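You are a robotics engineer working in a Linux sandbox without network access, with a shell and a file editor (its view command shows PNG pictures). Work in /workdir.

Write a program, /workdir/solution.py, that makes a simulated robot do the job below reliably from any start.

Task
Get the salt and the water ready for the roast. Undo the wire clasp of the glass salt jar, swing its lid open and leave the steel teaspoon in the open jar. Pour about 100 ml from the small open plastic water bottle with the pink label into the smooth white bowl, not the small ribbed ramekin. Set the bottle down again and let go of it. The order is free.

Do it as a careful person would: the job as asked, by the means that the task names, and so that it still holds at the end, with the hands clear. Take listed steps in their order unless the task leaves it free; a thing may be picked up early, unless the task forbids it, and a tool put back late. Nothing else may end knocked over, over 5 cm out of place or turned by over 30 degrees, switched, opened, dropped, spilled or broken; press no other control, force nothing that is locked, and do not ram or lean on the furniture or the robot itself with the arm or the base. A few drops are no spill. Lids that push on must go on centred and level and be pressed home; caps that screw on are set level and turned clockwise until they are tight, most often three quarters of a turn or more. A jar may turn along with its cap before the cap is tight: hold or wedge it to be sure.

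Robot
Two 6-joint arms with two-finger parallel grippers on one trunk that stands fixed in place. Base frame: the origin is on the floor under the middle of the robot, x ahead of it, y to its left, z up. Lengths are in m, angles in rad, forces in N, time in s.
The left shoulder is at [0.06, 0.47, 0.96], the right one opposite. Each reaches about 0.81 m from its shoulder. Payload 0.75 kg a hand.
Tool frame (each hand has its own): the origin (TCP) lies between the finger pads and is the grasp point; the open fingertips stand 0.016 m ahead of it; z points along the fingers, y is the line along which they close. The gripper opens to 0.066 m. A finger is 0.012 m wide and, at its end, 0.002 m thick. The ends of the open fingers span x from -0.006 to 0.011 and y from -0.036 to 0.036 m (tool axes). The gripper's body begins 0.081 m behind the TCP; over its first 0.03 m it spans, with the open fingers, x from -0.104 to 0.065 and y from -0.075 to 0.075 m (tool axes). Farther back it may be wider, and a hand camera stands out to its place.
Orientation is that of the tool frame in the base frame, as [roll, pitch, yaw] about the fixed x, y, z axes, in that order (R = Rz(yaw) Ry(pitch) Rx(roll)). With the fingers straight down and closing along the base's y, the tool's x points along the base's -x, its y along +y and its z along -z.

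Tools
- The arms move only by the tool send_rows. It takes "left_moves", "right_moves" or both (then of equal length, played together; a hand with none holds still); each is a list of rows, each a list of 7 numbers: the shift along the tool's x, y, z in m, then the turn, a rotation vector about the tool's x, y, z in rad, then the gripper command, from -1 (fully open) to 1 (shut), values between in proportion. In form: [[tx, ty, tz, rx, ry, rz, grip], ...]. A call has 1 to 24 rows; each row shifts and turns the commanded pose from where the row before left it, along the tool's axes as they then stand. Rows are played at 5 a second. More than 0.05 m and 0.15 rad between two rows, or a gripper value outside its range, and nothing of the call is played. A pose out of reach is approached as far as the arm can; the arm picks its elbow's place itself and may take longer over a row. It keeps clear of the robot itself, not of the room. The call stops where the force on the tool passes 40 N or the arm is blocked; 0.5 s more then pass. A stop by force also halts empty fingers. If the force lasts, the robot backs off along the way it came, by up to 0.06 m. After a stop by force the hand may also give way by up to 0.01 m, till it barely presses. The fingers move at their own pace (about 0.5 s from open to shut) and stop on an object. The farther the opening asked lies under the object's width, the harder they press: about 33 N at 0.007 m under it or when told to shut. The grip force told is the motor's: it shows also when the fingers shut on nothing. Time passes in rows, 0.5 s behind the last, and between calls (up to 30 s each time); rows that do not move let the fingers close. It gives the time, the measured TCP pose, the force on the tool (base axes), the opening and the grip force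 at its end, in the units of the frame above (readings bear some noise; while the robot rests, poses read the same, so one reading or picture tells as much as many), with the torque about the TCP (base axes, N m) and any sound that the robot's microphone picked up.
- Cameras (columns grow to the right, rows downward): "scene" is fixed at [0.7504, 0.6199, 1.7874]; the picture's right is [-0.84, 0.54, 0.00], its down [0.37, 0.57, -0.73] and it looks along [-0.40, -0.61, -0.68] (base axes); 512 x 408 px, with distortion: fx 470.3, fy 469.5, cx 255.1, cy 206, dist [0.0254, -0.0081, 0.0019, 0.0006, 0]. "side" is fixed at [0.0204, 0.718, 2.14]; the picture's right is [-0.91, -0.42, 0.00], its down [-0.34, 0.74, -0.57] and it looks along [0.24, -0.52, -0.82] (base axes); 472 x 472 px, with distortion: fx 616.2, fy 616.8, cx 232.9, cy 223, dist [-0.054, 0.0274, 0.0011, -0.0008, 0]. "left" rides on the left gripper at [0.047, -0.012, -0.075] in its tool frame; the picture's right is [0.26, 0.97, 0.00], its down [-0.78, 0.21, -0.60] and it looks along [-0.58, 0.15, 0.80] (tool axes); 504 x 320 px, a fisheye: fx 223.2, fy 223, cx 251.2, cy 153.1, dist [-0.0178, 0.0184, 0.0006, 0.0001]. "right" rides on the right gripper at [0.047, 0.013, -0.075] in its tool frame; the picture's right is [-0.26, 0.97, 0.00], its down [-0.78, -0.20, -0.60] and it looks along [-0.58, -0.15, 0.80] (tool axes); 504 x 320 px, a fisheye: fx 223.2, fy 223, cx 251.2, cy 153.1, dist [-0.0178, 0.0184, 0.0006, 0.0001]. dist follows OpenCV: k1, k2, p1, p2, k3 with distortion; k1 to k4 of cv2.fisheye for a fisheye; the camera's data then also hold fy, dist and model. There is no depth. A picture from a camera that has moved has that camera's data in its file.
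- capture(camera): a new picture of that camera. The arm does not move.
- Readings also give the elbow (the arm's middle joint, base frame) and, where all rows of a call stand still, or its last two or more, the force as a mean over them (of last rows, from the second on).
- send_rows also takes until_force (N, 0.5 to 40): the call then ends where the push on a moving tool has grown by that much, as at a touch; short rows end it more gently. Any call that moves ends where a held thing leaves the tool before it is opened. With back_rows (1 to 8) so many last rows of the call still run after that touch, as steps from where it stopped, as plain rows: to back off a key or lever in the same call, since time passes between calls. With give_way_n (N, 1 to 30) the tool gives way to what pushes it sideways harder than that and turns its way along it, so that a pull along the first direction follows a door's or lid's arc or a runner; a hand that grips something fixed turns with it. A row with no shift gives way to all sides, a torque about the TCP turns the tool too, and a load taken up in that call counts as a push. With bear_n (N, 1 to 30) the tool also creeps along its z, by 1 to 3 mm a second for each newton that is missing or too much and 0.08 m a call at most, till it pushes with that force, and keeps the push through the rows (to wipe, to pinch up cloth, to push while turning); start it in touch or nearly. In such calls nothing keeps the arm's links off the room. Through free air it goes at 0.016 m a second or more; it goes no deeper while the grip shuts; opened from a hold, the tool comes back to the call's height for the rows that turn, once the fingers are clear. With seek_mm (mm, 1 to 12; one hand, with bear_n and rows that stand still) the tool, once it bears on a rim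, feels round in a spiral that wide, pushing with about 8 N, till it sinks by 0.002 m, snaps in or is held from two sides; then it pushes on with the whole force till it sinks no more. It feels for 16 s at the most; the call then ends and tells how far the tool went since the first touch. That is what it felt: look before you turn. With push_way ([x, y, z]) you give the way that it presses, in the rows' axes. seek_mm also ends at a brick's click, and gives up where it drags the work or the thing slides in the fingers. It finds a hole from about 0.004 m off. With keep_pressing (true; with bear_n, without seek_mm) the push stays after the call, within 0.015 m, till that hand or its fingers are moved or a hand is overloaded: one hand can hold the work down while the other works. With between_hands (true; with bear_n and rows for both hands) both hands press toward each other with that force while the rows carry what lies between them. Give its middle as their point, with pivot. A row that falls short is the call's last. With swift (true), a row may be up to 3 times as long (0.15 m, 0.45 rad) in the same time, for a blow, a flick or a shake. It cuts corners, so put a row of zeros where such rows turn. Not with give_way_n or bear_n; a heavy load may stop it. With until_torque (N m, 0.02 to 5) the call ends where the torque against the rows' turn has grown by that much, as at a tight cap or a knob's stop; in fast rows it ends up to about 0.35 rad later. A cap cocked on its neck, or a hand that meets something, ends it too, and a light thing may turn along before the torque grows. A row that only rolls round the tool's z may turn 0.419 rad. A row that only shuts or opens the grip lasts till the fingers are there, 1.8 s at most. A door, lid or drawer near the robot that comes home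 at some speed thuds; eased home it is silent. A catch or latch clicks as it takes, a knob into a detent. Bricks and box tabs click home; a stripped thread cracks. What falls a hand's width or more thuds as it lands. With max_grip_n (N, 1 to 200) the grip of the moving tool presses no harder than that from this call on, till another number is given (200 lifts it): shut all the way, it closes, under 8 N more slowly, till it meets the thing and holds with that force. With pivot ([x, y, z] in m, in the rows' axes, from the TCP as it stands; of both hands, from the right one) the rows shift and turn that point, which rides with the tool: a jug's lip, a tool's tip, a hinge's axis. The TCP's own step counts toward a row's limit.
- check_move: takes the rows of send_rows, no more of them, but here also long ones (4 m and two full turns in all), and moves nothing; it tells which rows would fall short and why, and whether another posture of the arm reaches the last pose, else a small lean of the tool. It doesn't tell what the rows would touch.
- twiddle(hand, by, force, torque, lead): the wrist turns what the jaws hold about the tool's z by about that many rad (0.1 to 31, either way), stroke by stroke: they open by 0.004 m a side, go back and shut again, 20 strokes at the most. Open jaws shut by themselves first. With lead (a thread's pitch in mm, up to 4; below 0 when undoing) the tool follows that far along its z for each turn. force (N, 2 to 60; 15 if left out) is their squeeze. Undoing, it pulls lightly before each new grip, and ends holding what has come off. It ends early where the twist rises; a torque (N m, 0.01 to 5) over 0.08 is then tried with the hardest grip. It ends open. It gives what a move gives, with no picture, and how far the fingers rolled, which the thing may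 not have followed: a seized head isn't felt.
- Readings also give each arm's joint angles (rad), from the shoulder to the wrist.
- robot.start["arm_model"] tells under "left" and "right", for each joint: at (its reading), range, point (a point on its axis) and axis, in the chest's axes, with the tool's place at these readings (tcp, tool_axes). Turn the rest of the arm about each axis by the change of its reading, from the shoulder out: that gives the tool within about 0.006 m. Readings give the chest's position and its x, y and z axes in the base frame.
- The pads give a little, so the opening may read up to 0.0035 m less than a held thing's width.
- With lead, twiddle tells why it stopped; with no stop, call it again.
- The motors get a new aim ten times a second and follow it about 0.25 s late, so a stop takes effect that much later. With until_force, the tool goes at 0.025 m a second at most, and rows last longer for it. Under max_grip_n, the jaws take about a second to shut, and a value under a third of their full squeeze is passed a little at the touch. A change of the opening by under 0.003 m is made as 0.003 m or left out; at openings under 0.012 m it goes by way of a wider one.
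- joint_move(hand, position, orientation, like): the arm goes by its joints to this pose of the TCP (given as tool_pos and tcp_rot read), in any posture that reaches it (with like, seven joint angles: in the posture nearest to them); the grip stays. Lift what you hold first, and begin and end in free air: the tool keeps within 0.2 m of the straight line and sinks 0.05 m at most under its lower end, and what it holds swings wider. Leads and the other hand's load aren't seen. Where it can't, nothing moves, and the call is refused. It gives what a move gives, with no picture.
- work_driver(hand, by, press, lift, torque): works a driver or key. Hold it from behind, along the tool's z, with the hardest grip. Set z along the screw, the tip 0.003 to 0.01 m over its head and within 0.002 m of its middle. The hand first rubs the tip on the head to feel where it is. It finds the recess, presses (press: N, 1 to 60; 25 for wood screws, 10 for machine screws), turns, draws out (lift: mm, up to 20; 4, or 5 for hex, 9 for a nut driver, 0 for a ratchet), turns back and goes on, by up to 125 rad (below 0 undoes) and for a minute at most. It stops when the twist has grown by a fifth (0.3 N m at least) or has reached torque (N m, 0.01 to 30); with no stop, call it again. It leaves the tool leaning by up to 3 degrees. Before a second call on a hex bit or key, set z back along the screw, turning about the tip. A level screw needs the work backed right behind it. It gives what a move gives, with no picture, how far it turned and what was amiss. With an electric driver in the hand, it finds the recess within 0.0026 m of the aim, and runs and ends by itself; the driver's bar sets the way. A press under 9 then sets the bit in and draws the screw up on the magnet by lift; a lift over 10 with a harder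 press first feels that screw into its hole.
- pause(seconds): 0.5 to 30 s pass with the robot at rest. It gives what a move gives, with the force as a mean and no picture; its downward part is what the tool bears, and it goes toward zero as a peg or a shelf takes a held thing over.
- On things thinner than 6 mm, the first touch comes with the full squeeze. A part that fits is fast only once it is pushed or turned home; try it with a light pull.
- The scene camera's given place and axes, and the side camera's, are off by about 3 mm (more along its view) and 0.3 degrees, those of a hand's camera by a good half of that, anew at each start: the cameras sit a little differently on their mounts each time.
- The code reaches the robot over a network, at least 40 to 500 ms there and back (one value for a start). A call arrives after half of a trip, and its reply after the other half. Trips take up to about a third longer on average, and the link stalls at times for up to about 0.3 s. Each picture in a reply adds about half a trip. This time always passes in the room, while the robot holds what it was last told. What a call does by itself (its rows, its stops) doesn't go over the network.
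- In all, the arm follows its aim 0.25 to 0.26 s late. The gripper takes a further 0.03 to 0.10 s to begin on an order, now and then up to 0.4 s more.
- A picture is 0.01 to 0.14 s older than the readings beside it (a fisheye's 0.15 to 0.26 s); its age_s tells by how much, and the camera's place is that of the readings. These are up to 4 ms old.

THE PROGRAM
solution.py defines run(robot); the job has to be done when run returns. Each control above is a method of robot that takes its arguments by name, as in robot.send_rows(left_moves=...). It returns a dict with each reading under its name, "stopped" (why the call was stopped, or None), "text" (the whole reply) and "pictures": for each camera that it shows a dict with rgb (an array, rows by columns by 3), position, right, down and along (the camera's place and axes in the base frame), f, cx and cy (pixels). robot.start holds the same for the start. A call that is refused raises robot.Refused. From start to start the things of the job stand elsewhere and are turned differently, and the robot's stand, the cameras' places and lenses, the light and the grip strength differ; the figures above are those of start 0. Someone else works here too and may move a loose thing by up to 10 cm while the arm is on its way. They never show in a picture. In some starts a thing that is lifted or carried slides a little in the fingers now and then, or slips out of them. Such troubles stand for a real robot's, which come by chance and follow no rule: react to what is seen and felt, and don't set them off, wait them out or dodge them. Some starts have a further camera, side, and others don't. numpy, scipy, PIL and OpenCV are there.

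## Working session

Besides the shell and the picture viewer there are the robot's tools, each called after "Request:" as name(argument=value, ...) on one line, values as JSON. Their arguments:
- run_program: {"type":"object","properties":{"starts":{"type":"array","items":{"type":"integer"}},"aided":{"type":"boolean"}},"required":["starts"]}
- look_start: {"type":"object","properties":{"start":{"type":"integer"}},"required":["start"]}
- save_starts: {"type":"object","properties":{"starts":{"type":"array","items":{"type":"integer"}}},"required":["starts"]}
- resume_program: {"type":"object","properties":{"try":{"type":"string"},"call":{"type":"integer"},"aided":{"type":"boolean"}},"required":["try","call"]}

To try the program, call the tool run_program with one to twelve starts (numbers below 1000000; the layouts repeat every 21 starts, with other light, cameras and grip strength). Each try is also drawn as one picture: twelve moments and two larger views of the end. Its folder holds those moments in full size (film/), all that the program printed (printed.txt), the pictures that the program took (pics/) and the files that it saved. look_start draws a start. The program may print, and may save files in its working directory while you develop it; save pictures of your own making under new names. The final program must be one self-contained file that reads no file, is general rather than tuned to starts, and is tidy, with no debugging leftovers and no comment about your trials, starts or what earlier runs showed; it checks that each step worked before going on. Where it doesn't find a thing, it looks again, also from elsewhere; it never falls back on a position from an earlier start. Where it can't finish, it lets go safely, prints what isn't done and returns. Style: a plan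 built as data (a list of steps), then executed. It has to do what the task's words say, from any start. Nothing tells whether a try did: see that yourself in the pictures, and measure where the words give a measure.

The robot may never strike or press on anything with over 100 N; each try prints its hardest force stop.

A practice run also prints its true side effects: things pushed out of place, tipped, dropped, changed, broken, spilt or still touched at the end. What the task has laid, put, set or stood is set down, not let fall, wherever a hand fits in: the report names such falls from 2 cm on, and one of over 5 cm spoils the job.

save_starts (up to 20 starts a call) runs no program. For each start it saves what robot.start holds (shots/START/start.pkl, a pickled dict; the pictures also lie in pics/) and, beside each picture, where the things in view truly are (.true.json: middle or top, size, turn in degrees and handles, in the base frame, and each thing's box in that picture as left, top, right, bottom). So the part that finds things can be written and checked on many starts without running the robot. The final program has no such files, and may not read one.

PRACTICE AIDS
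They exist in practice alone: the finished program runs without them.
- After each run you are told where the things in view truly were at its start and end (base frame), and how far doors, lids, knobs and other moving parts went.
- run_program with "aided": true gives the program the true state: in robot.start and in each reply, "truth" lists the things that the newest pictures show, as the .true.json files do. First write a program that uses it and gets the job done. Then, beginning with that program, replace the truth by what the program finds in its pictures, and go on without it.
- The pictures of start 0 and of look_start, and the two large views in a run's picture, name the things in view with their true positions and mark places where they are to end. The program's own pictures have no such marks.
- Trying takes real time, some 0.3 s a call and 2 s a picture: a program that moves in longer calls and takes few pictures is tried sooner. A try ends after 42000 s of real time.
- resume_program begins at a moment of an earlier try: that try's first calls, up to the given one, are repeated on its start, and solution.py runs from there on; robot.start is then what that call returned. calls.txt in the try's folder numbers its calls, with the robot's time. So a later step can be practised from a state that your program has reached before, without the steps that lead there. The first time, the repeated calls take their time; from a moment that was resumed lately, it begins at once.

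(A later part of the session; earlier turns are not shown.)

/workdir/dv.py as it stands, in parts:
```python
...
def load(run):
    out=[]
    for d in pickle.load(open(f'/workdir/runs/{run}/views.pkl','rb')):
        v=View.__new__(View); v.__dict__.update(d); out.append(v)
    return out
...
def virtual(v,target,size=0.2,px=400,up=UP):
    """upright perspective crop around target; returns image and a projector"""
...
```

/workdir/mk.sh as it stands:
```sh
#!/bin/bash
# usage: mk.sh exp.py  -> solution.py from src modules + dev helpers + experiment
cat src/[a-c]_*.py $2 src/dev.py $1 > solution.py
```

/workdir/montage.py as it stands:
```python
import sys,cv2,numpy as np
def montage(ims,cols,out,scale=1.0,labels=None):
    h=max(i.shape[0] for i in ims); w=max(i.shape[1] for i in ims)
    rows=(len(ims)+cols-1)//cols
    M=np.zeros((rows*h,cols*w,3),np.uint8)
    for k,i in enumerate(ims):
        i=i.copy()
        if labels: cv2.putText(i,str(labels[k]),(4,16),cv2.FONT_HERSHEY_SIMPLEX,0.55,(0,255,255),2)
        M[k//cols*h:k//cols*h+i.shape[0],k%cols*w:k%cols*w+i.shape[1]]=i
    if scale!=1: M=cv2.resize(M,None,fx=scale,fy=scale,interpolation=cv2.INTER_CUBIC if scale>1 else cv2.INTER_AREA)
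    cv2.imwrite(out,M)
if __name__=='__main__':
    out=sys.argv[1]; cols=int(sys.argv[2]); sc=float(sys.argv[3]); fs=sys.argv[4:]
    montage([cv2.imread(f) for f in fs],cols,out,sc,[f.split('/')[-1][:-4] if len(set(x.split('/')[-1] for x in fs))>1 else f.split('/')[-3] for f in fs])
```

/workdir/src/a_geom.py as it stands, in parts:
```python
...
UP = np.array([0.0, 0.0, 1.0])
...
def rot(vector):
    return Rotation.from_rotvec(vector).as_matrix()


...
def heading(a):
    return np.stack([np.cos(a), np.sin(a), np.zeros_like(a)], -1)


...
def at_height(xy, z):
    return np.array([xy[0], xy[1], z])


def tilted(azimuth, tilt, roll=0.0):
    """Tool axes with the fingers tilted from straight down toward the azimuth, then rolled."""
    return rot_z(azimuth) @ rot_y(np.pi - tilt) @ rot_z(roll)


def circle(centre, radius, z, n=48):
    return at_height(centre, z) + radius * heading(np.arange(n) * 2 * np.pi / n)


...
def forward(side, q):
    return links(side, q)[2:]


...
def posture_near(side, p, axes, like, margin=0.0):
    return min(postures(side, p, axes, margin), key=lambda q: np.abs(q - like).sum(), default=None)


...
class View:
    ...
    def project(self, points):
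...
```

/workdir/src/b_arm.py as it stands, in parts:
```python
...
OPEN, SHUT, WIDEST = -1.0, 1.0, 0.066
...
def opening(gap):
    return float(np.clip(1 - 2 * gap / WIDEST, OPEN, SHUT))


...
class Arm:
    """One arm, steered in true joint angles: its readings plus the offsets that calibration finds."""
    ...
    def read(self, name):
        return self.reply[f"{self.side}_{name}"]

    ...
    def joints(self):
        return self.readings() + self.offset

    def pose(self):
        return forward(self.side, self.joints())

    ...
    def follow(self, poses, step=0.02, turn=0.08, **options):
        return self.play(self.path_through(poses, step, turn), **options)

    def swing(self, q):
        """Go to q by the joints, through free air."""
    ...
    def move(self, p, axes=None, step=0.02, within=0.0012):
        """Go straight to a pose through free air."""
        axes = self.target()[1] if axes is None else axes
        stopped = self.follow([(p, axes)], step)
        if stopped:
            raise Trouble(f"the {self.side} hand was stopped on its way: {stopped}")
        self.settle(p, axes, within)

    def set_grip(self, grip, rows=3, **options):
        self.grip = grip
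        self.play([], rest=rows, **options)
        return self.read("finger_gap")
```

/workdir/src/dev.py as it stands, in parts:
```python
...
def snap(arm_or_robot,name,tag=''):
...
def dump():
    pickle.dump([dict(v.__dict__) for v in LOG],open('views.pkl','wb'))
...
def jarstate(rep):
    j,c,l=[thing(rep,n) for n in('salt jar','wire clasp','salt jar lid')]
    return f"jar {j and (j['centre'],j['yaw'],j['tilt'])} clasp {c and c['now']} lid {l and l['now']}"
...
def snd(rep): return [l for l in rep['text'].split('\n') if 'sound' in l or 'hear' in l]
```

View /workdir/start0/pics/000_scene.png

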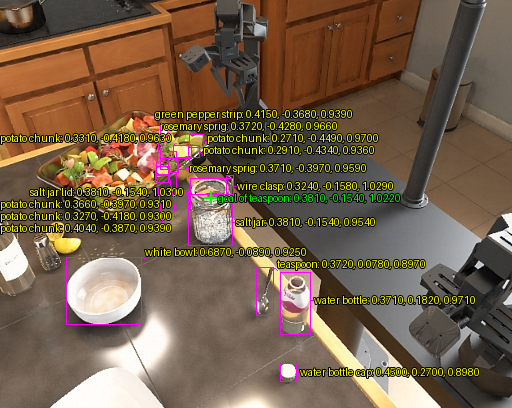

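```bash
cd /workdir && cat > lay.py <<'E'
import json,glob,pickle,numpy as np
def things(s):
    T={}
    for f in sorted(glob.glob(f'/workdir/shots/{s}/pics/*.true.json')):
        for t in json.load(open(f))['things']:
            T.setdefault(t['name'],t)
    return T
if __name__=='__main__':
    import cv2
    ims=[]
    for s in range(21):
        T=things(s); j=T['salt jar']; sp=T.get('teaspoon'); b=T['water bottle']; w=T['white bowl']
        f=lambda t:'(%.2f,%5.2f)'%tuple(t['centre'][:2])
        d=lambda t:'R%.2f L%.2f'%tuple(np.hypot(t['centre'][0]-.06,t['centre'][1]+k*.47) for k in(1,-1))
        print('%2d'%s,'jar',f(j),d(j),'clasp %4d'%((j['yaw']-90+180)%360-180),'| sp',sp and f(sp),sp and d(sp),sp and '%4d'%sp['yaw'],'| bot',f(b),d(b),'| bowl',f(w),d(w))
        im=np.full((280,360,3),255,np.uint8); P=lambda p:(int(180-p[1]*300),int(285-p[0]*300))
        for k in(1,-1): cv2.circle(im,P((.06,k*.47)),4,(0,0,0),-1); cv2.circle(im,P((.06,k*.47)),int(.535*300),(210,210,210),1)
        for n,t in T.items():
            if 'size' not in t or 'chunk' in n or 'sprig' in n or 'strip' in n or n in('salt jar lid','wire clasp'): continue
            col={'salt jar':(0,150,0),'water bottle':(255,0,255),'white bowl':(255,0,0),'teaspoon':(0,0,255)}.get(n,(120,120,120))
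            c=np.array(t['centre']); sz=t['size']; y=np.radians(t.get('yaw') or 0); u=np.array([np.cos(y),np.sin(y)]); v=np.array([-u[1],u[0]])
            if abs(sz[0]-sz[1])<.01 or n=='salt jar': cv2.circle(im,P(c),int(min(sz[:2])*150),col,1)
            else: cv2.polylines(im,[np.int32([P(c[:2]+a*u*sz[0]/2+b*v*sz[1]/2) for a,b in((1,1),(1,-1),(-1,-1),(-1,1))])],True,col,1)
            if n=='salt jar': cv2.line(im,P(c),P(c[:2]-v*.08),col,2)
            if n=='teaspoon': cv2.circle(im,P(c[:2]+u*.05),4,col,-1)
            if col==(120,120,120): cv2.putText(im,n[:6]+' %d'%(sz[2]*100),P(c),0,.3,(0,0,0))
        cv2.putText(im,str(s),(5,20),0,.7,(0,0,0),2); cv2.rectangle(im,(0,0),(359,279),(0,0,0)); ims.append(im)
    ims+= [ims[0]*0]*3
    cv2.imwrite('v/a.png',np.vstack([np.hstack(ims[i:i+4]) for i in range(0,24,4)]))
    print({n:t.get('size') for n,t in things(3).items() if 'chunk' not in n})
E
python3 lay.py
```

```text
 0 jar (0.38,-0.15) R0.45 L0.70 clasp -176 | sp (0.37, 0.08) R0.63 L0.50   45 | bot (0.37, 0.18) R0.72 L0.42 | bowl (0.69,-0.09) R0.73 L0.84
 1 jar (0.48,-0.15) R0.53 L0.75 clasp -115 | sp (0.46, 0.04) R0.65 L0.59  120 | bot (0.63, 0.02) R0.75 L0.73 | bowl (0.71,-0.18) R0.72 L0.92
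 2 jar (0.46,-0.12) R0.53 L0.71 clasp   88 | sp (0.37,-0.08) R0.50 L0.64   93 | bot (0.46, 0.16) R0.75 L0.51 | bowl (0.68,-0.12) R0.71 L0.86
 3 jar (0.40,-0.01) R0.57 L0.59 clasp   54 | sp (0.37, 0.22) R0.76 L0.40  106 | bot (0.55, 0.32) R0.92 L0.51 | bowl (0.61, 0.07) R0.78 L0.68
 4 jar (0.46,-0.02) R0.60 L0.63 clasp -180 | sp (0.41, 0.12) R0.68 L0.50  105 | bot (0.46, 0.32) R0.89 L0.43 | bowl (0.63, 0.01) R0.75 L0.73
 5 jar (0.31,-0.02) R0.52 L0.55 clasp   55 | sp (0.46, 0.08) R0.68 L0.56  -47 | bot (0.36, 0.21) R0.74 L0.40 | bowl (0.68, 0.07) R0.82 L0.74
 6 jar (0.40,-0.04) R0.54 L0.61 clasp -176 | sp (0.36, 0.09) R0.64 L0.49   49 | bot (0.56, 0.28) R0.90 L0.54 | bowl (0.64, 0.02) R0.76 L0.73
 7 jar (0.41,-0.06) R0.54 L0.63 clasp  -30 | sp (0.45, 0.12) R0.71 L0.52  -56 | bot (0.56, 0.28) R0.90 L0.53 | bowl (0.59, 0.03) R0.73 L0.69
 8 jar (0.35, 0.01) R0.56 L0.55 clasp -123 | sp (0.34, 0.19) R0.72 L0.39   29 | bot (0.49, 0.26) R0.85 L0.48 | bowl (0.69, 0.09) R0.84 L0.73
 9 jar (0.43, 0.02) R0.61 L0.59 clasp -173 | sp (0.39, 0.23) R0.77 L0.41  -11 | bot (0.48, 0.32) R0.89 L0.45 | bowl (0.61, 0.09) R0.79 L0.67
10 jar (0.47, 0.00) R0.62 L0.62 clasp  105 | sp (0.34, 0.15) R0.69 L0.42   -6 | bot (0.42, 0.24) R0.80 L0.43 | bowl (0.64, 0.07) R0.80 L0.70
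11 jar (0.40,-0.13) R0.48 L0.70 clasp -177 | sp (0.36,-0.02) R0.54 L0.58 -160 | bot (0.59, 0.09) R0.77 L0.65 | bowl (0.67,-0.07) R0.72 L0.81
12 jar (0.46, 0.04) R0.65 L0.58 clasp  108 | sp (0.46, 0.20) R0.78 L0.48  -40 | bot (0.38, 0.33) R0.86 L0.35 | bowl (0.69, 0.09) R0.84 L0.73
13 jar (0.39,-0.16) R0.45 L0.71 clasp  156 | sp (0.49, 0.07) R0.69 L0.59  -46 | bot (0.59, 0.12) R0.79 L0.64 | bowl (0.69,-0.14) R0.71 L0.87
14 jar (0.36,-0.01) R0.55 L0.56 clasp -175 | sp (0.40, 0.18) R0.73 L0.45  -92 | bot (0.48, 0.31) R0.89 L0.45 | bowl (0.59, 0.06) R0.75 L0.67
15 jar (0.35, 0.12) R0.66 L0.46 clasp   -2 | sp (0.49, 0.26) R0.85 L0.48   65 | bot (0.38, 0.27) R0.81 L0.38 | bowl (0.69, 0.17) R0.90 L0.70
16 jar (0.45,-0.22) R0.46 L0.79 clasp  142 | sp (0.44, 0.03) R0.63 L0.58  175 | bot (0.57, 0.06) R0.73 L0.66 | bowl (0.62,-0.18) R0.64 L0.86
17 jar (0.43, 0.07) R0.65 L0.54 clasp    4 | sp (0.34, 0.21) R0.73 L0.39  148 | bot (0.49, 0.32) R0.89 L0.45 | bowl (0.60, 0.15) R0.82 L0.63
18 jar (0.38,-0.12) R0.48 L0.67 clasp    3 | sp (0.41, 0.00) R0.59 L0.58  -31 | bot (0.59, 0.17) R0.83 L0.61 | bowl (0.67,-0.16) R0.69 L0.88
19 jar (0.61,-0.09) R0.66 L0.78 clasp   -4 | sp (0.41,-0.01) R0.58 L0.59   94 | bot (0.51, 0.27) R0.87 L0.49 | bowl (0.63, 0.06) R0.77 L0.70
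20 jar (0.33,-0.03) R0.52 L0.57 clasp -112 | sp (0.42, 0.15) R0.72 L0.48  -15 | bot (0.35, 0.30) R0.82 L0.34 | bowl (0.65, 0.04) R0.78 L0.73
{'wire clasp': None, 'salt jar lid': None, 'teaspoon': [0.14, 0.029, 0.014], 'salt jar': [0.098, 0.098, 0.128], 'water bottle': [0.058, 0.058, 0.163], 'white bowl': [0.156, 0.152, 0.069], 'rosemary sprig': [0.081, 0.031, 0.016], 'tomato wedge': [0.047, 0.035, 0.031], 'white onion slice': [0.051, 0.023, 0.014], 'red pepper strip': [0.048, 0.031, 0.014]}
```

View /workdir/v/a.png

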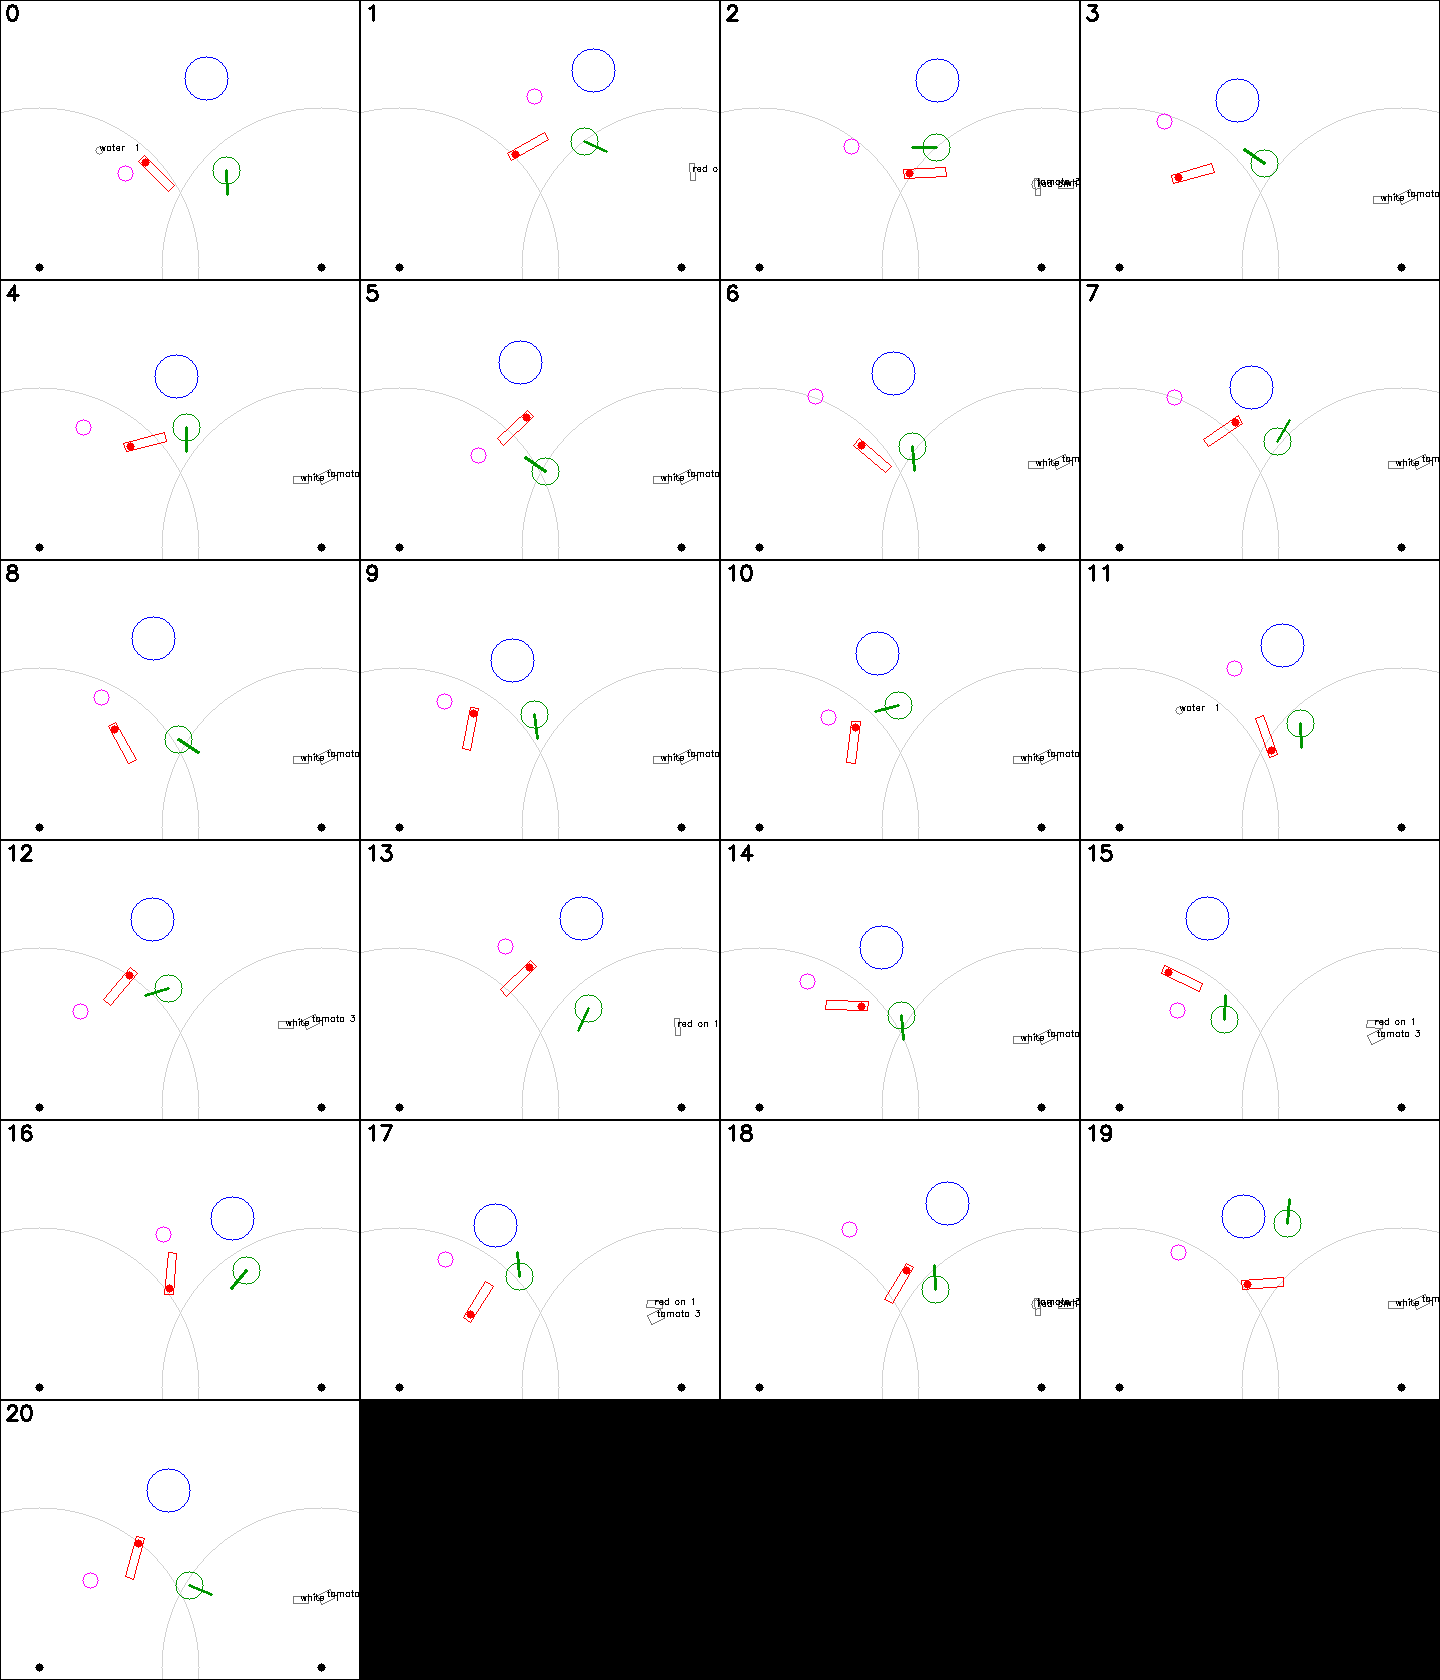

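```bash
cd /workdir && python3 - <<'E'
from dv import *
for run in ('005_start0','010_start0','009_start0'):
    V=load(run)
    print(run,[(i,v.name,v.tag,tuple(v.p.round(2).tolist())) for i,v in enumerate(V) if v.tag!='survey'])
V=load('010_start0')
ims=[]
for i,v in enumerate(V):
    if v.fisheye: ims.append(cv2.resize(v.rgb[::-1,::-1,::-1][120:,102:402],(600,400),interpolation=cv2.INTER_CUBIC))
    elif i<7: ims.append(virtual(v,np.array([.35,-.17,1.04]),.25,400)[0])
montage(ims,3,'v/a.png',1,list(range(len(ims))))
E
```

```text
005_start0 [(8, 'left', 'bottle', (0.22, 0.3, 1.12)), (9, 'left', 'bottle', (0.22, 0.3, 1.01)), (10, 'left', 'bottle', (0.25, 0.28, 1.0)), (19, 'right', 'jar', (0.33, -0.14, 1.2)), (20, 'right', 'jar', (0.3, -0.15, 1.16)), (21, 'right', 'jar', (0.26, -0.15, 1.14)), (22, 'right', 'jar', (0.23, -0.15, 1.08)), (23, 'right', 'jar', (0.29, -0.25, 1.14)), (24, 'right', 'jar', (0.28, -0.27, 1.1)), (25, 'right', 'jar', (0.35, -0.29, 1.13)), (26, 'right', 'jar', (0.3, -0.05, 1.14))]
010_start0 [(0, 'scene', '', (0.75, 0.62, 1.79)), (1, 'side', '', (0.02, 0.72, 2.14)), (2, 'scene', '', (0.75, 0.62, 1.79)), (3, 'side', '', (0.02, 0.72, 2.14)), (4, 'right', '', (0.27, -0.2, 1.07)), (5, 'scene', '', (0.75, 0.62, 1.79)), (6, 'side', '', (0.02, 0.72, 2.14)), (7, 'scene', '', (0.75, 0.62, 1.79)), (8, 'side', '', (0.02, 0.72, 2.14)), (9, 'scene', '', (0.75, 0.62, 1.79)), (10, 'side', '', (0.02, 0.72, 2.14))]
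009_start0 [(0, 'right', '', (0.28, -0.14, 1.15)), (1, 'right', '', (0.28, -0.14, 1.11)), (2, 'right', '', (0.28, -0.14, 1.11)), (3, 'scene', '', (0.75, 0.62, 1.79)), (4, 'right', '', (0.31, -0.13, 1.18)), (5, 'scene', '', (0.75, 0.62, 1.79)), (6, 'right', '', (0.31, -0.13, 1.18))]
```

View /workdir/v/a.png

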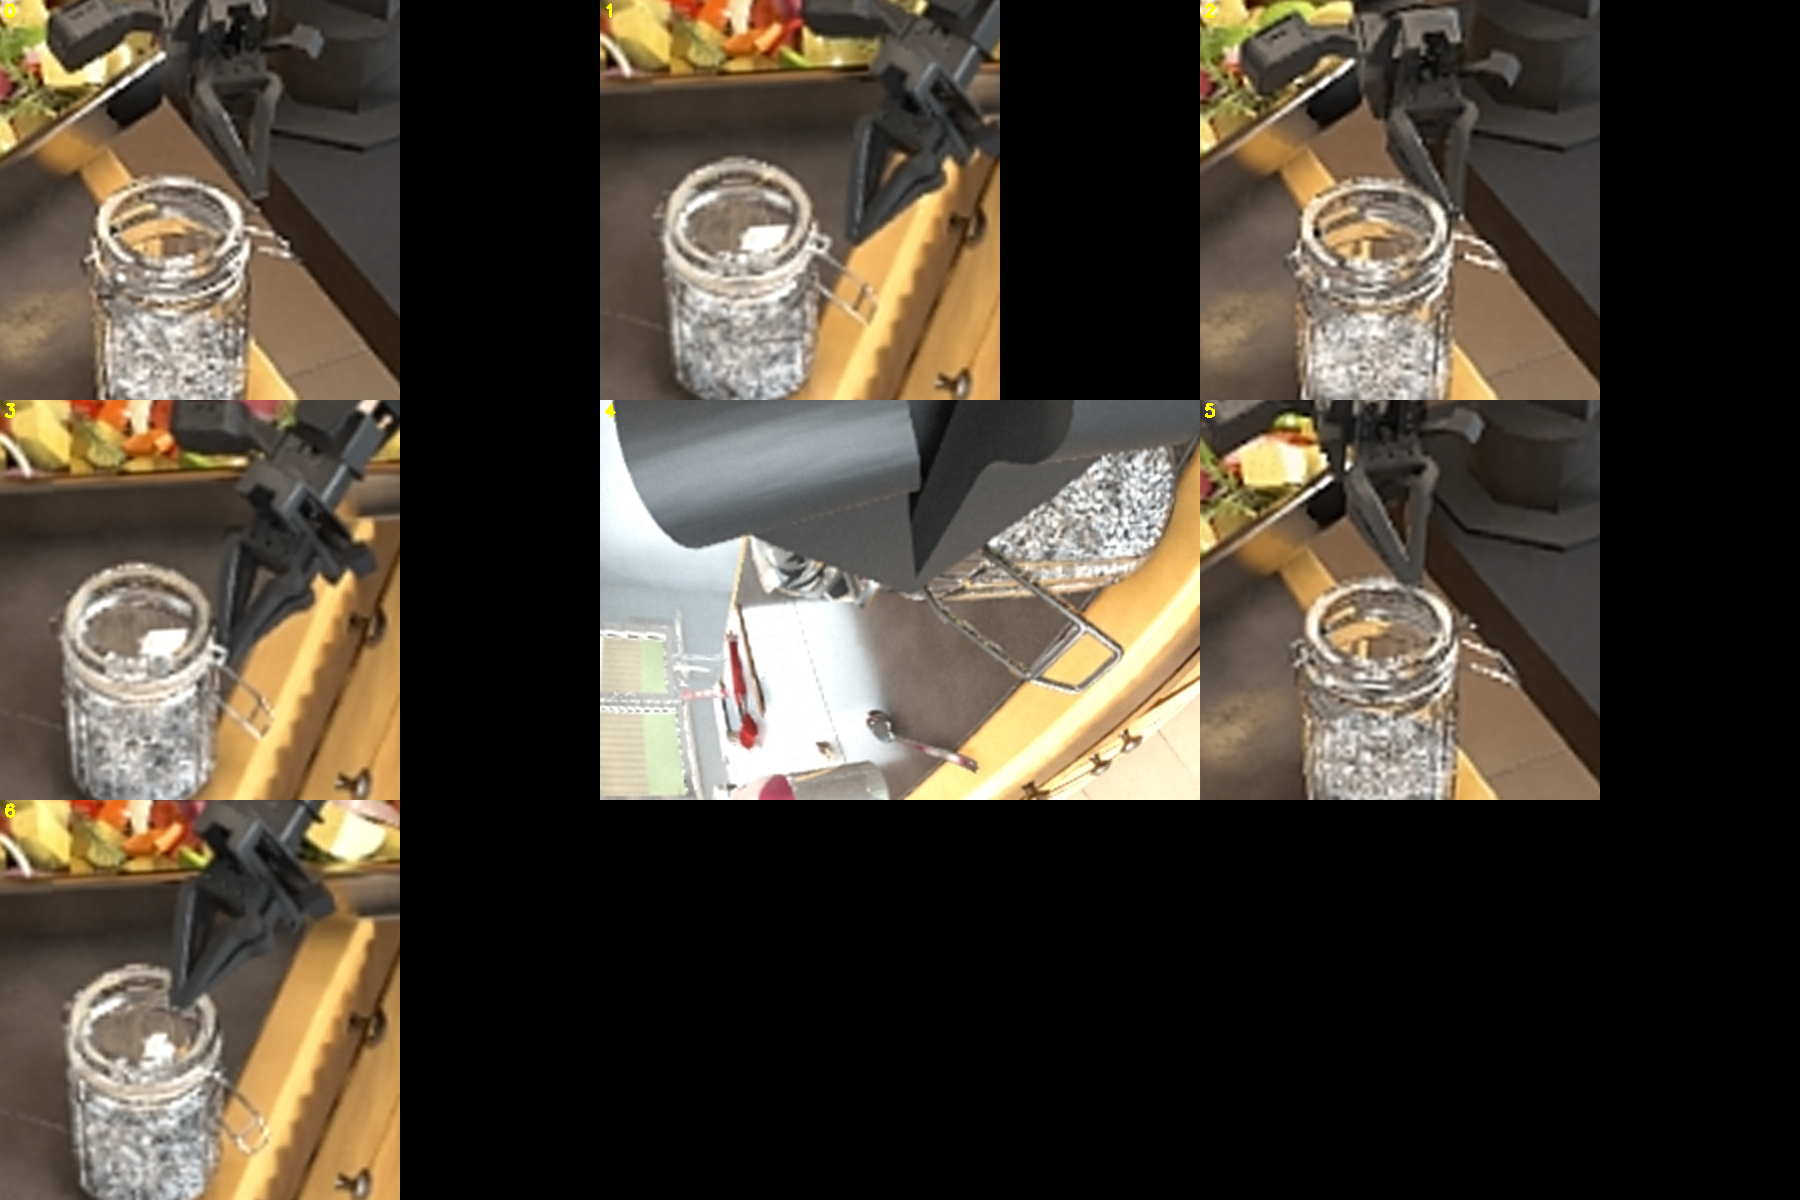

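```bash
cd /workdir && python3 - <<'E'
from dv import *
V=load('005_start0'); ims=[]
for i in (19,20,21,22,23,24,25,26):
    ims.append(virtual(V[i],np.array([.336,-.152,1.03]),.085,450)[0])
montage(ims,4,'v/a.png',1,[19,20,21,22,23,24,25,26])
E
```

```text
(no output)
```

View /workdir/v/a.png

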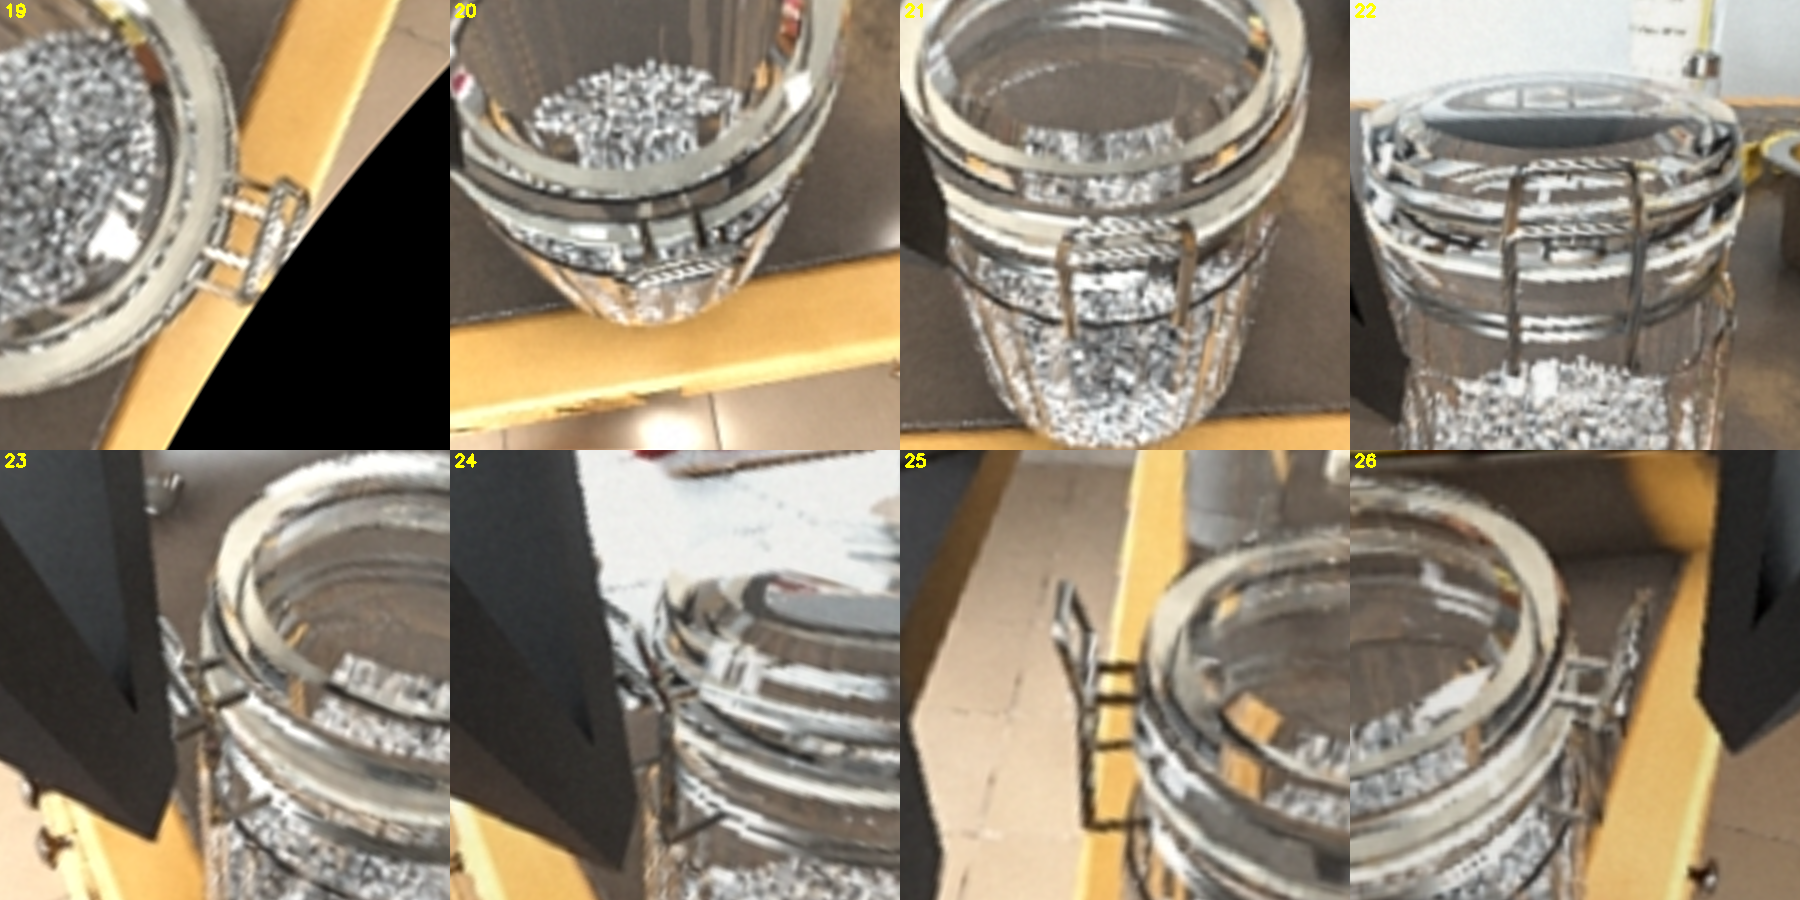

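```bash
cd /workdir && python3 - <<'E'
from dv import *
V=load('005_start0'); ims=[]
for i in (9,22):
    v=V[i]; p,A=forward(v.name,v.joints); v.p,v.axes=v.told
    for s in (1,-1):
        g=np.arange(500)*.0002
        P=p+(g[None,:,None]-.05)*A[:,0]+(.03-g[:,None,None])*A[:,2]+s*.033*A[:,1]
        u=v.project(P).astype(np.float32)
        im=cv2.remap(np.ascontiguousarray(v.rgb[...,::-1]),u[...,0],u[...,1],cv2.INTER_CUBIC)
        im=(255*(im/255.)**.55).astype(np.uint8)
        for k in range(0,500,50): im[k,::4]=(0,255,0); im[::4,k]=(0,255,0)
        im[150,:]=(0,0,255); im[:,250]=(0,0,255); ims.append(im)
montage(ims,4,'v/a.png',1,list(range(4)))
E
```

```text
(no output)
```

View /workdir/v/a.png

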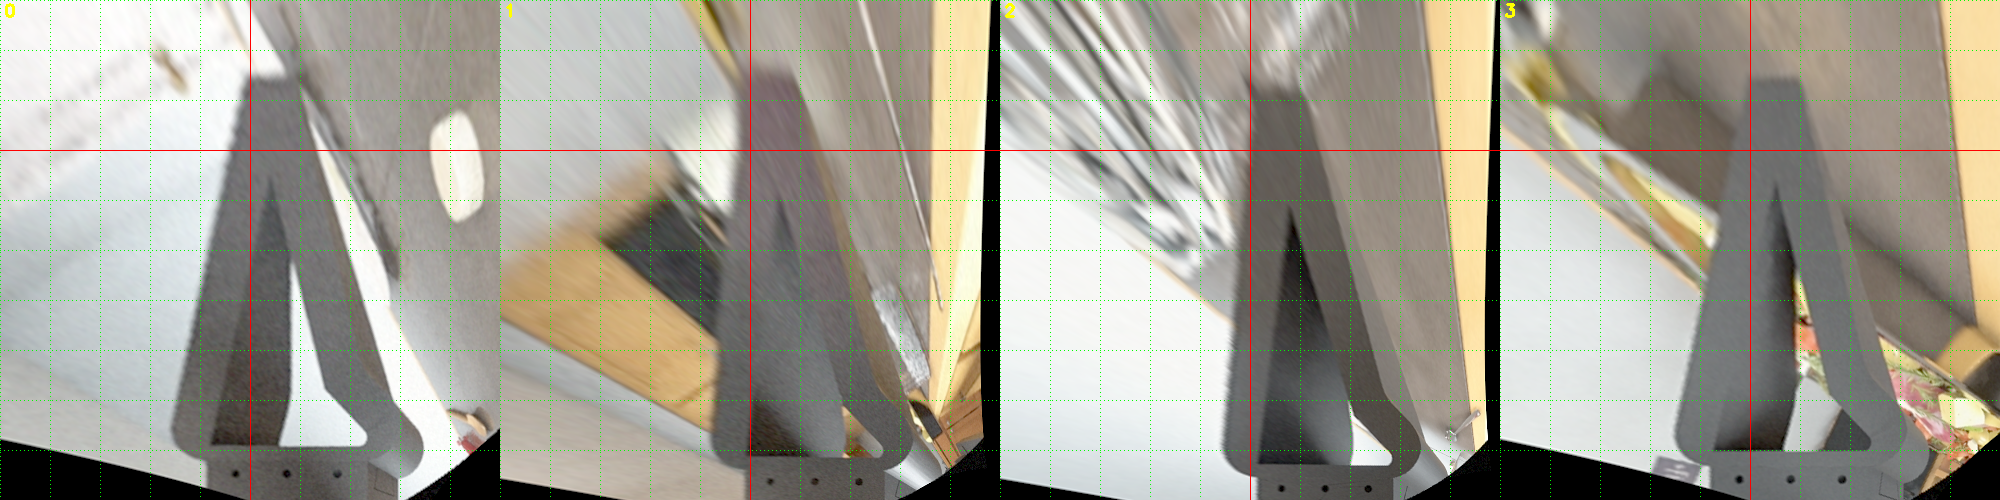

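```bash
cd /workdir
cat > e8.py <<'E'
def run(robot):
    R=Arm(robot,'right'); R.offset=np.radians([0,0.14,0.05,2.5,-2.55,-0.19]); R.grip=SHUT
    jar=np.array([0.382, -0.152, 0.954])+[.005,.005,0]; ca=np.radians(-89-90)
    o=heading(ca); t=np.cross(UP,o)
    Q=R.pose()[1]
    def tip(r,z,tt=0): return (at_height(jar+o*r+t*tt,z)-Q[:,2]*.016,Q)
    R.move(*tip(.09,1.05)); 
    R.follow([tip(.095,1.02),tip(.095,1.0),tip(.093,.985),tip(.1,1.0),tip(.1,1.08)])
    G=.04; R.set_grip(opening(G))
    Q=tilted(ca+np.pi,np.radians(75),np.pi/2)
    s=-np.sign(Q[2,1]); F=np.array([.004,s*G/2,.016])
    def tip(r,z,tt=0): return (at_height(jar+o*r+t*tt,z)-Q@F,Q)
    def st(tag):
        p,A=R.pose(); p=p+A@F; print(tag,'r %.4f t %.4f z %.4f'%((p-jar)@o,(p-jar)@t,p[2]),jarstate(R.reply),R.reply['stopped'] or '',snd(R.reply) or '')
    R.swing(posture_near('right',*tip(.09,1.06),R.joints()))
    R.move(*tip(.07,1.015)); st('pre'); print('gap',R.read('finger_gap'));snap(R,'right')
    for r in (.062,.060,.058,.056,.054,.052,.050,.048,.046,.044):
        R.move(*tip(r,1.015),within=.0006); st('under')
        R.move(*tip(r,1.036),within=.001); st('   up')
        R.move(*tip(r+.002,1.015),within=.002)
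    snap(R,'right');dump()
E
./mk.sh e8.py
```

```text
(no output)
```

Request:
resume_program(try="007_start0", call=31, aided=true)

```text
start 0: the program ran to its end; ended at 137 s after 103 calls; force stops 0; side effects: none; picture: runs/011_start0/film.png
truly, at the start (base frame, m): wire clasp middle [0.324, -0.158, 1.029], turned to 0.0 degrees (shut 0.0, open 150.0); salt jar lid middle [0.381, -0.154, 1.03], turned to -0.0 degrees (shut 0.0, open 125.0); teaspoon middle [0.372, 0.078, 0.897], turned 45.0 degrees; salt jar middle [0.381, -0.154, 0.954], turned -86.0 degrees; water bottle middle [0.371, 0.182, 0.971], turned 89.0 degrees; white bowl middle [0.687, -0.089, 0.925], turned -69.0 degrees; potato chunk middle [0.331, -0.418, 0.963], turned -29.0 degrees; rosemary sprig middle [0.371, -0.397, 0.959], turned 14.0 degrees; potato chunk middle [0.271, -0.449, 0.97], turned -120.0 degrees; rosemary sprig middle [0.372, -0.428, 0.966], turned -92.0 degrees; potato chunk middle [0.366, -0.397, 0.931], turned -54.0 degrees; potato chunk middle [0.291, -0.434, 0.936], turned 79.0 degrees; green pepper strip middle [0.415, -0.368, 0.939], turned 179.0 degrees; potato chunk middle [0.327, -0.418, 0.93], turned 132.0 degrees; potato chunk middle [0.404, -0.387, 0.939], turned 109.0 degrees; water bottle cap middle [0.45, 0.27, 0.898], turned -180.0 degrees
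truly, at the end (base frame, m): wire clasp middle [0.302, -0.151, 0.998], turned to 97.7 degrees (shut 0.0, open 150.0); salt jar lid middle [0.384, -0.151, 1.03], turned to -0.0 degrees (shut 0.0, open 125.0); teaspoon middle [0.372, 0.078, 0.897], turned 45.0 degrees; salt jar middle [0.384, -0.151, 0.954], turned -90.0 degrees; water bottle middle [0.371, 0.182, 0.971], turned 89.0 degrees; white bowl middle [0.687, -0.089, 0.925], turned -69.0 degrees; green pepper strip middle [0.415, -0.368, 0.939], turned 179.0 degrees; rosemary sprig middle [0.371, -0.397, 0.959], turned 14.0 degrees; potato chunk middle [0.366, -0.397, 0.931], turned -54.0 degrees; potato chunk middle [0.462, -0.362, 0.931], turned -125.0 degrees; potato chunk middle [0.404, -0.387, 0.939], turned 109.0 degrees; rosemary sprig middle [0.497, -0.353, 0.966], turned 134.0 degrees; potato chunk middle [0.331, -0.418, 0.963], turned -29.0 degrees; orange pepper strip middle [0.461, -0.378, 0.948], turned 161.0 degrees; potato chunk middle [0.504, -0.334, 0.923], turned 114.0 degrees; red pepper strip middle [0.432, -0.395, 0.945], turned -143.0 degrees
truly, parts that move: wire clasp turns from 0 (shut) to 150 (open) degrees: 0 at the start, 0 to 97.7 on the way, 97.7 at the end; salt jar lid turns from 0 (shut) to 125 (open) degrees: -0 at the start, -0 to 11.5 on the way, -0 at the end
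pre r 0.0692 t -0.0004 z 1.0155 jar ([0.382, -0.152, 0.954], -89.0, 0) clasp 97.6 lid -0.0  
gap 0.04
under r 0.0626 t 0.0001 z 1.0155 jar ([0.382, -0.152, 0.954], -89.0, 0) clasp 97.6 lid -0.0  
   up r 0.0618 t 0.0030 z 1.0346 jar ([0.382, -0.152, 0.954], -89.0, 0) clasp 97.6 lid -0.0  
under r 0.0602 t -0.0007 z 1.0156 jar ([0.382, -0.152, 0.954], -89.0, 0) clasp 97.6 lid -0.0  
   up r 0.0599 t 0.0009 z 1.0359 jar ([0.382, -0.152, 0.954], -89.0, 0) clasp 97.6 lid -0.0  
under r 0.0577 t 0.0002 z 1.0147 jar ([0.382, -0.152, 0.954], -89.0, 0) clasp 97.6 lid -0.0  
   up r 0.0583 t -0.0005 z 1.0354 jar ([0.382, -0.152, 0.954], -89.0, 0) clasp 97.6 lid 4.9  
under r 0.0558 t 0.0006 z 1.0148 jar ([0.382, -0.152, 0.954], -89.0, 0) clasp 97.6 lid -0.0  
   up r 0.0561 t -0.0002 z 1.0365 jar ([0.382, -0.152, 0.954], -89.0, 0) clasp 97.6 lid 5.9  
under r 0.0543 t -0.0001 z 1.0155 jar ([0.382, -0.152, 0.954], -89.0, 0) clasp 97.6 lid -0.0  
   up r 0.0538 t 0.0005 z 1.0351 jar ([0.382, -0.152, 0.954], -89.0, 0) clasp 97.6 lid 5.4  
under r 0.0528 t 0.0001 z 1.0120 jar ([0.382, -0.152, 0.954], -89.0, 0) clasp 97.6 lid -0.0  
   up r 0.0522 t -0.0003 z 1.0356 jar ([0.382, -0.152, 0.954], -89.0, 0) clasp 97.6 lid 6.0  
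under r 0.0502 t 0.0005 z 1.0153 jar ([0.382, -0.152, 0.954], -89.0, 0) clasp 97.6 lid -0.0  
   up r 0.0499 t 0.0005 z 1.0353 jar ([0.382, -0.152, 0.954], -89.0, 0) clasp 97.6 lid 6.1  
under r 0.0480 t 0.0000 z 1.0139 jar ([0.382, -0.152, 0.954], -89.0, 0) clasp 97.6 lid -0.0  
   up r 0.0486 t -0.0002 z 1.0359 jar ([0.382, -0.152, 0.954], -89.0, 0) clasp 97.6 lid 6.3  
under r 0.0463 t 0.0000 z 1.0153 jar ([0.382, -0.152, 0.954], -89.0, 0) clasp 97.7 lid -0.0  
   up r 0.0468 t -0.0013 z 1.0371 jar ([0.382, -0.151, 0.954], -90.0, 0) clasp 97.7 lid 7.2  
under r 0.0436 t -0.0009 z 1.0151 jar ([0.384, -0.151, 0.954], -90.0, 0) clasp 97.7 lid -0.0  
   up r 0.0444 t 0.0002 z 1.0354 jar ([0.384, -0.151, 0.954], -90.0, 0) clasp 97.7 lid 10.2
```

```bash
cd /workdir
cat > e9.py <<'E'
def run(robot):
    R=Arm(robot,'right'); R.offset=np.radians([0,0.14,0.05,2.5,-2.55,-0.19]); R.grip=SHUT
    jar=np.array([0.382, -0.152, 0.954])+[.005,.005,0]; ca=np.radians(-89-90)
    o=heading(ca); t=np.cross(UP,o)
    Q=R.pose()[1]
    def tip(r,z,tt=0): return (at_height(jar+o*r+t*tt,z)-Q[:,2]*.016,Q)
    R.move(*tip(.09,1.05)); 
    R.follow([tip(.095,1.02),tip(.095,1.0),tip(.093,.985),tip(.1,1.0),tip(.1,1.08)])
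    G=.035; R.set_grip(opening(G))
    H=at_height(jar-o*.054,1.023); ax=np.cross(o,UP)
    for az,r,tt,frac,end in ((0,.052,0,.5,70),(80,.057,-.009,1.0,125)):
        Q=tilted(np.radians(az),np.radians(75),np.pi/2)
        s=-np.sign(Q[2,1]); F=np.array([.004,s*G/2,.016])
        def arc(a,z=1.0245,back=0):
            A=rot(ax*np.radians(a*frac))@Q
            return H+rot(ax*np.radians(a))@(at_height(jar+o*r+t*tt,z)-H)-A@F-A[:,2]*back,A
        def st(tag): print(tag,R.joints().round(2),jarstate(R.reply),R.reply['stopped'] or '',snd(R.reply) or '')
        p,A=arc(0,1.016,.03)
        R.swing(posture_near('right',p+UP*.05,A,R.joints()))
        R.move(p,A); R.move(*arc(0,1.016)); st('under')
        try:
          for a in range(5,end+1,10):
            R.follow([arc(a)]); st('a %d'%a)
            if a in (45,85): snap(R,'scene'); snap(R,'right')
        except Trouble as e: print(e)
        if end<80:
            R.follow([arc(b) for b in range(a-10,-1,-10)]+[arc(0,1.016),arc(0,1.016,.03),(p+UP*.05,A)]); st('back')
    snap(R,'scene');snap(R,'right');dump()
E
./mk.sh e9.py
```

```text
(no output)
```

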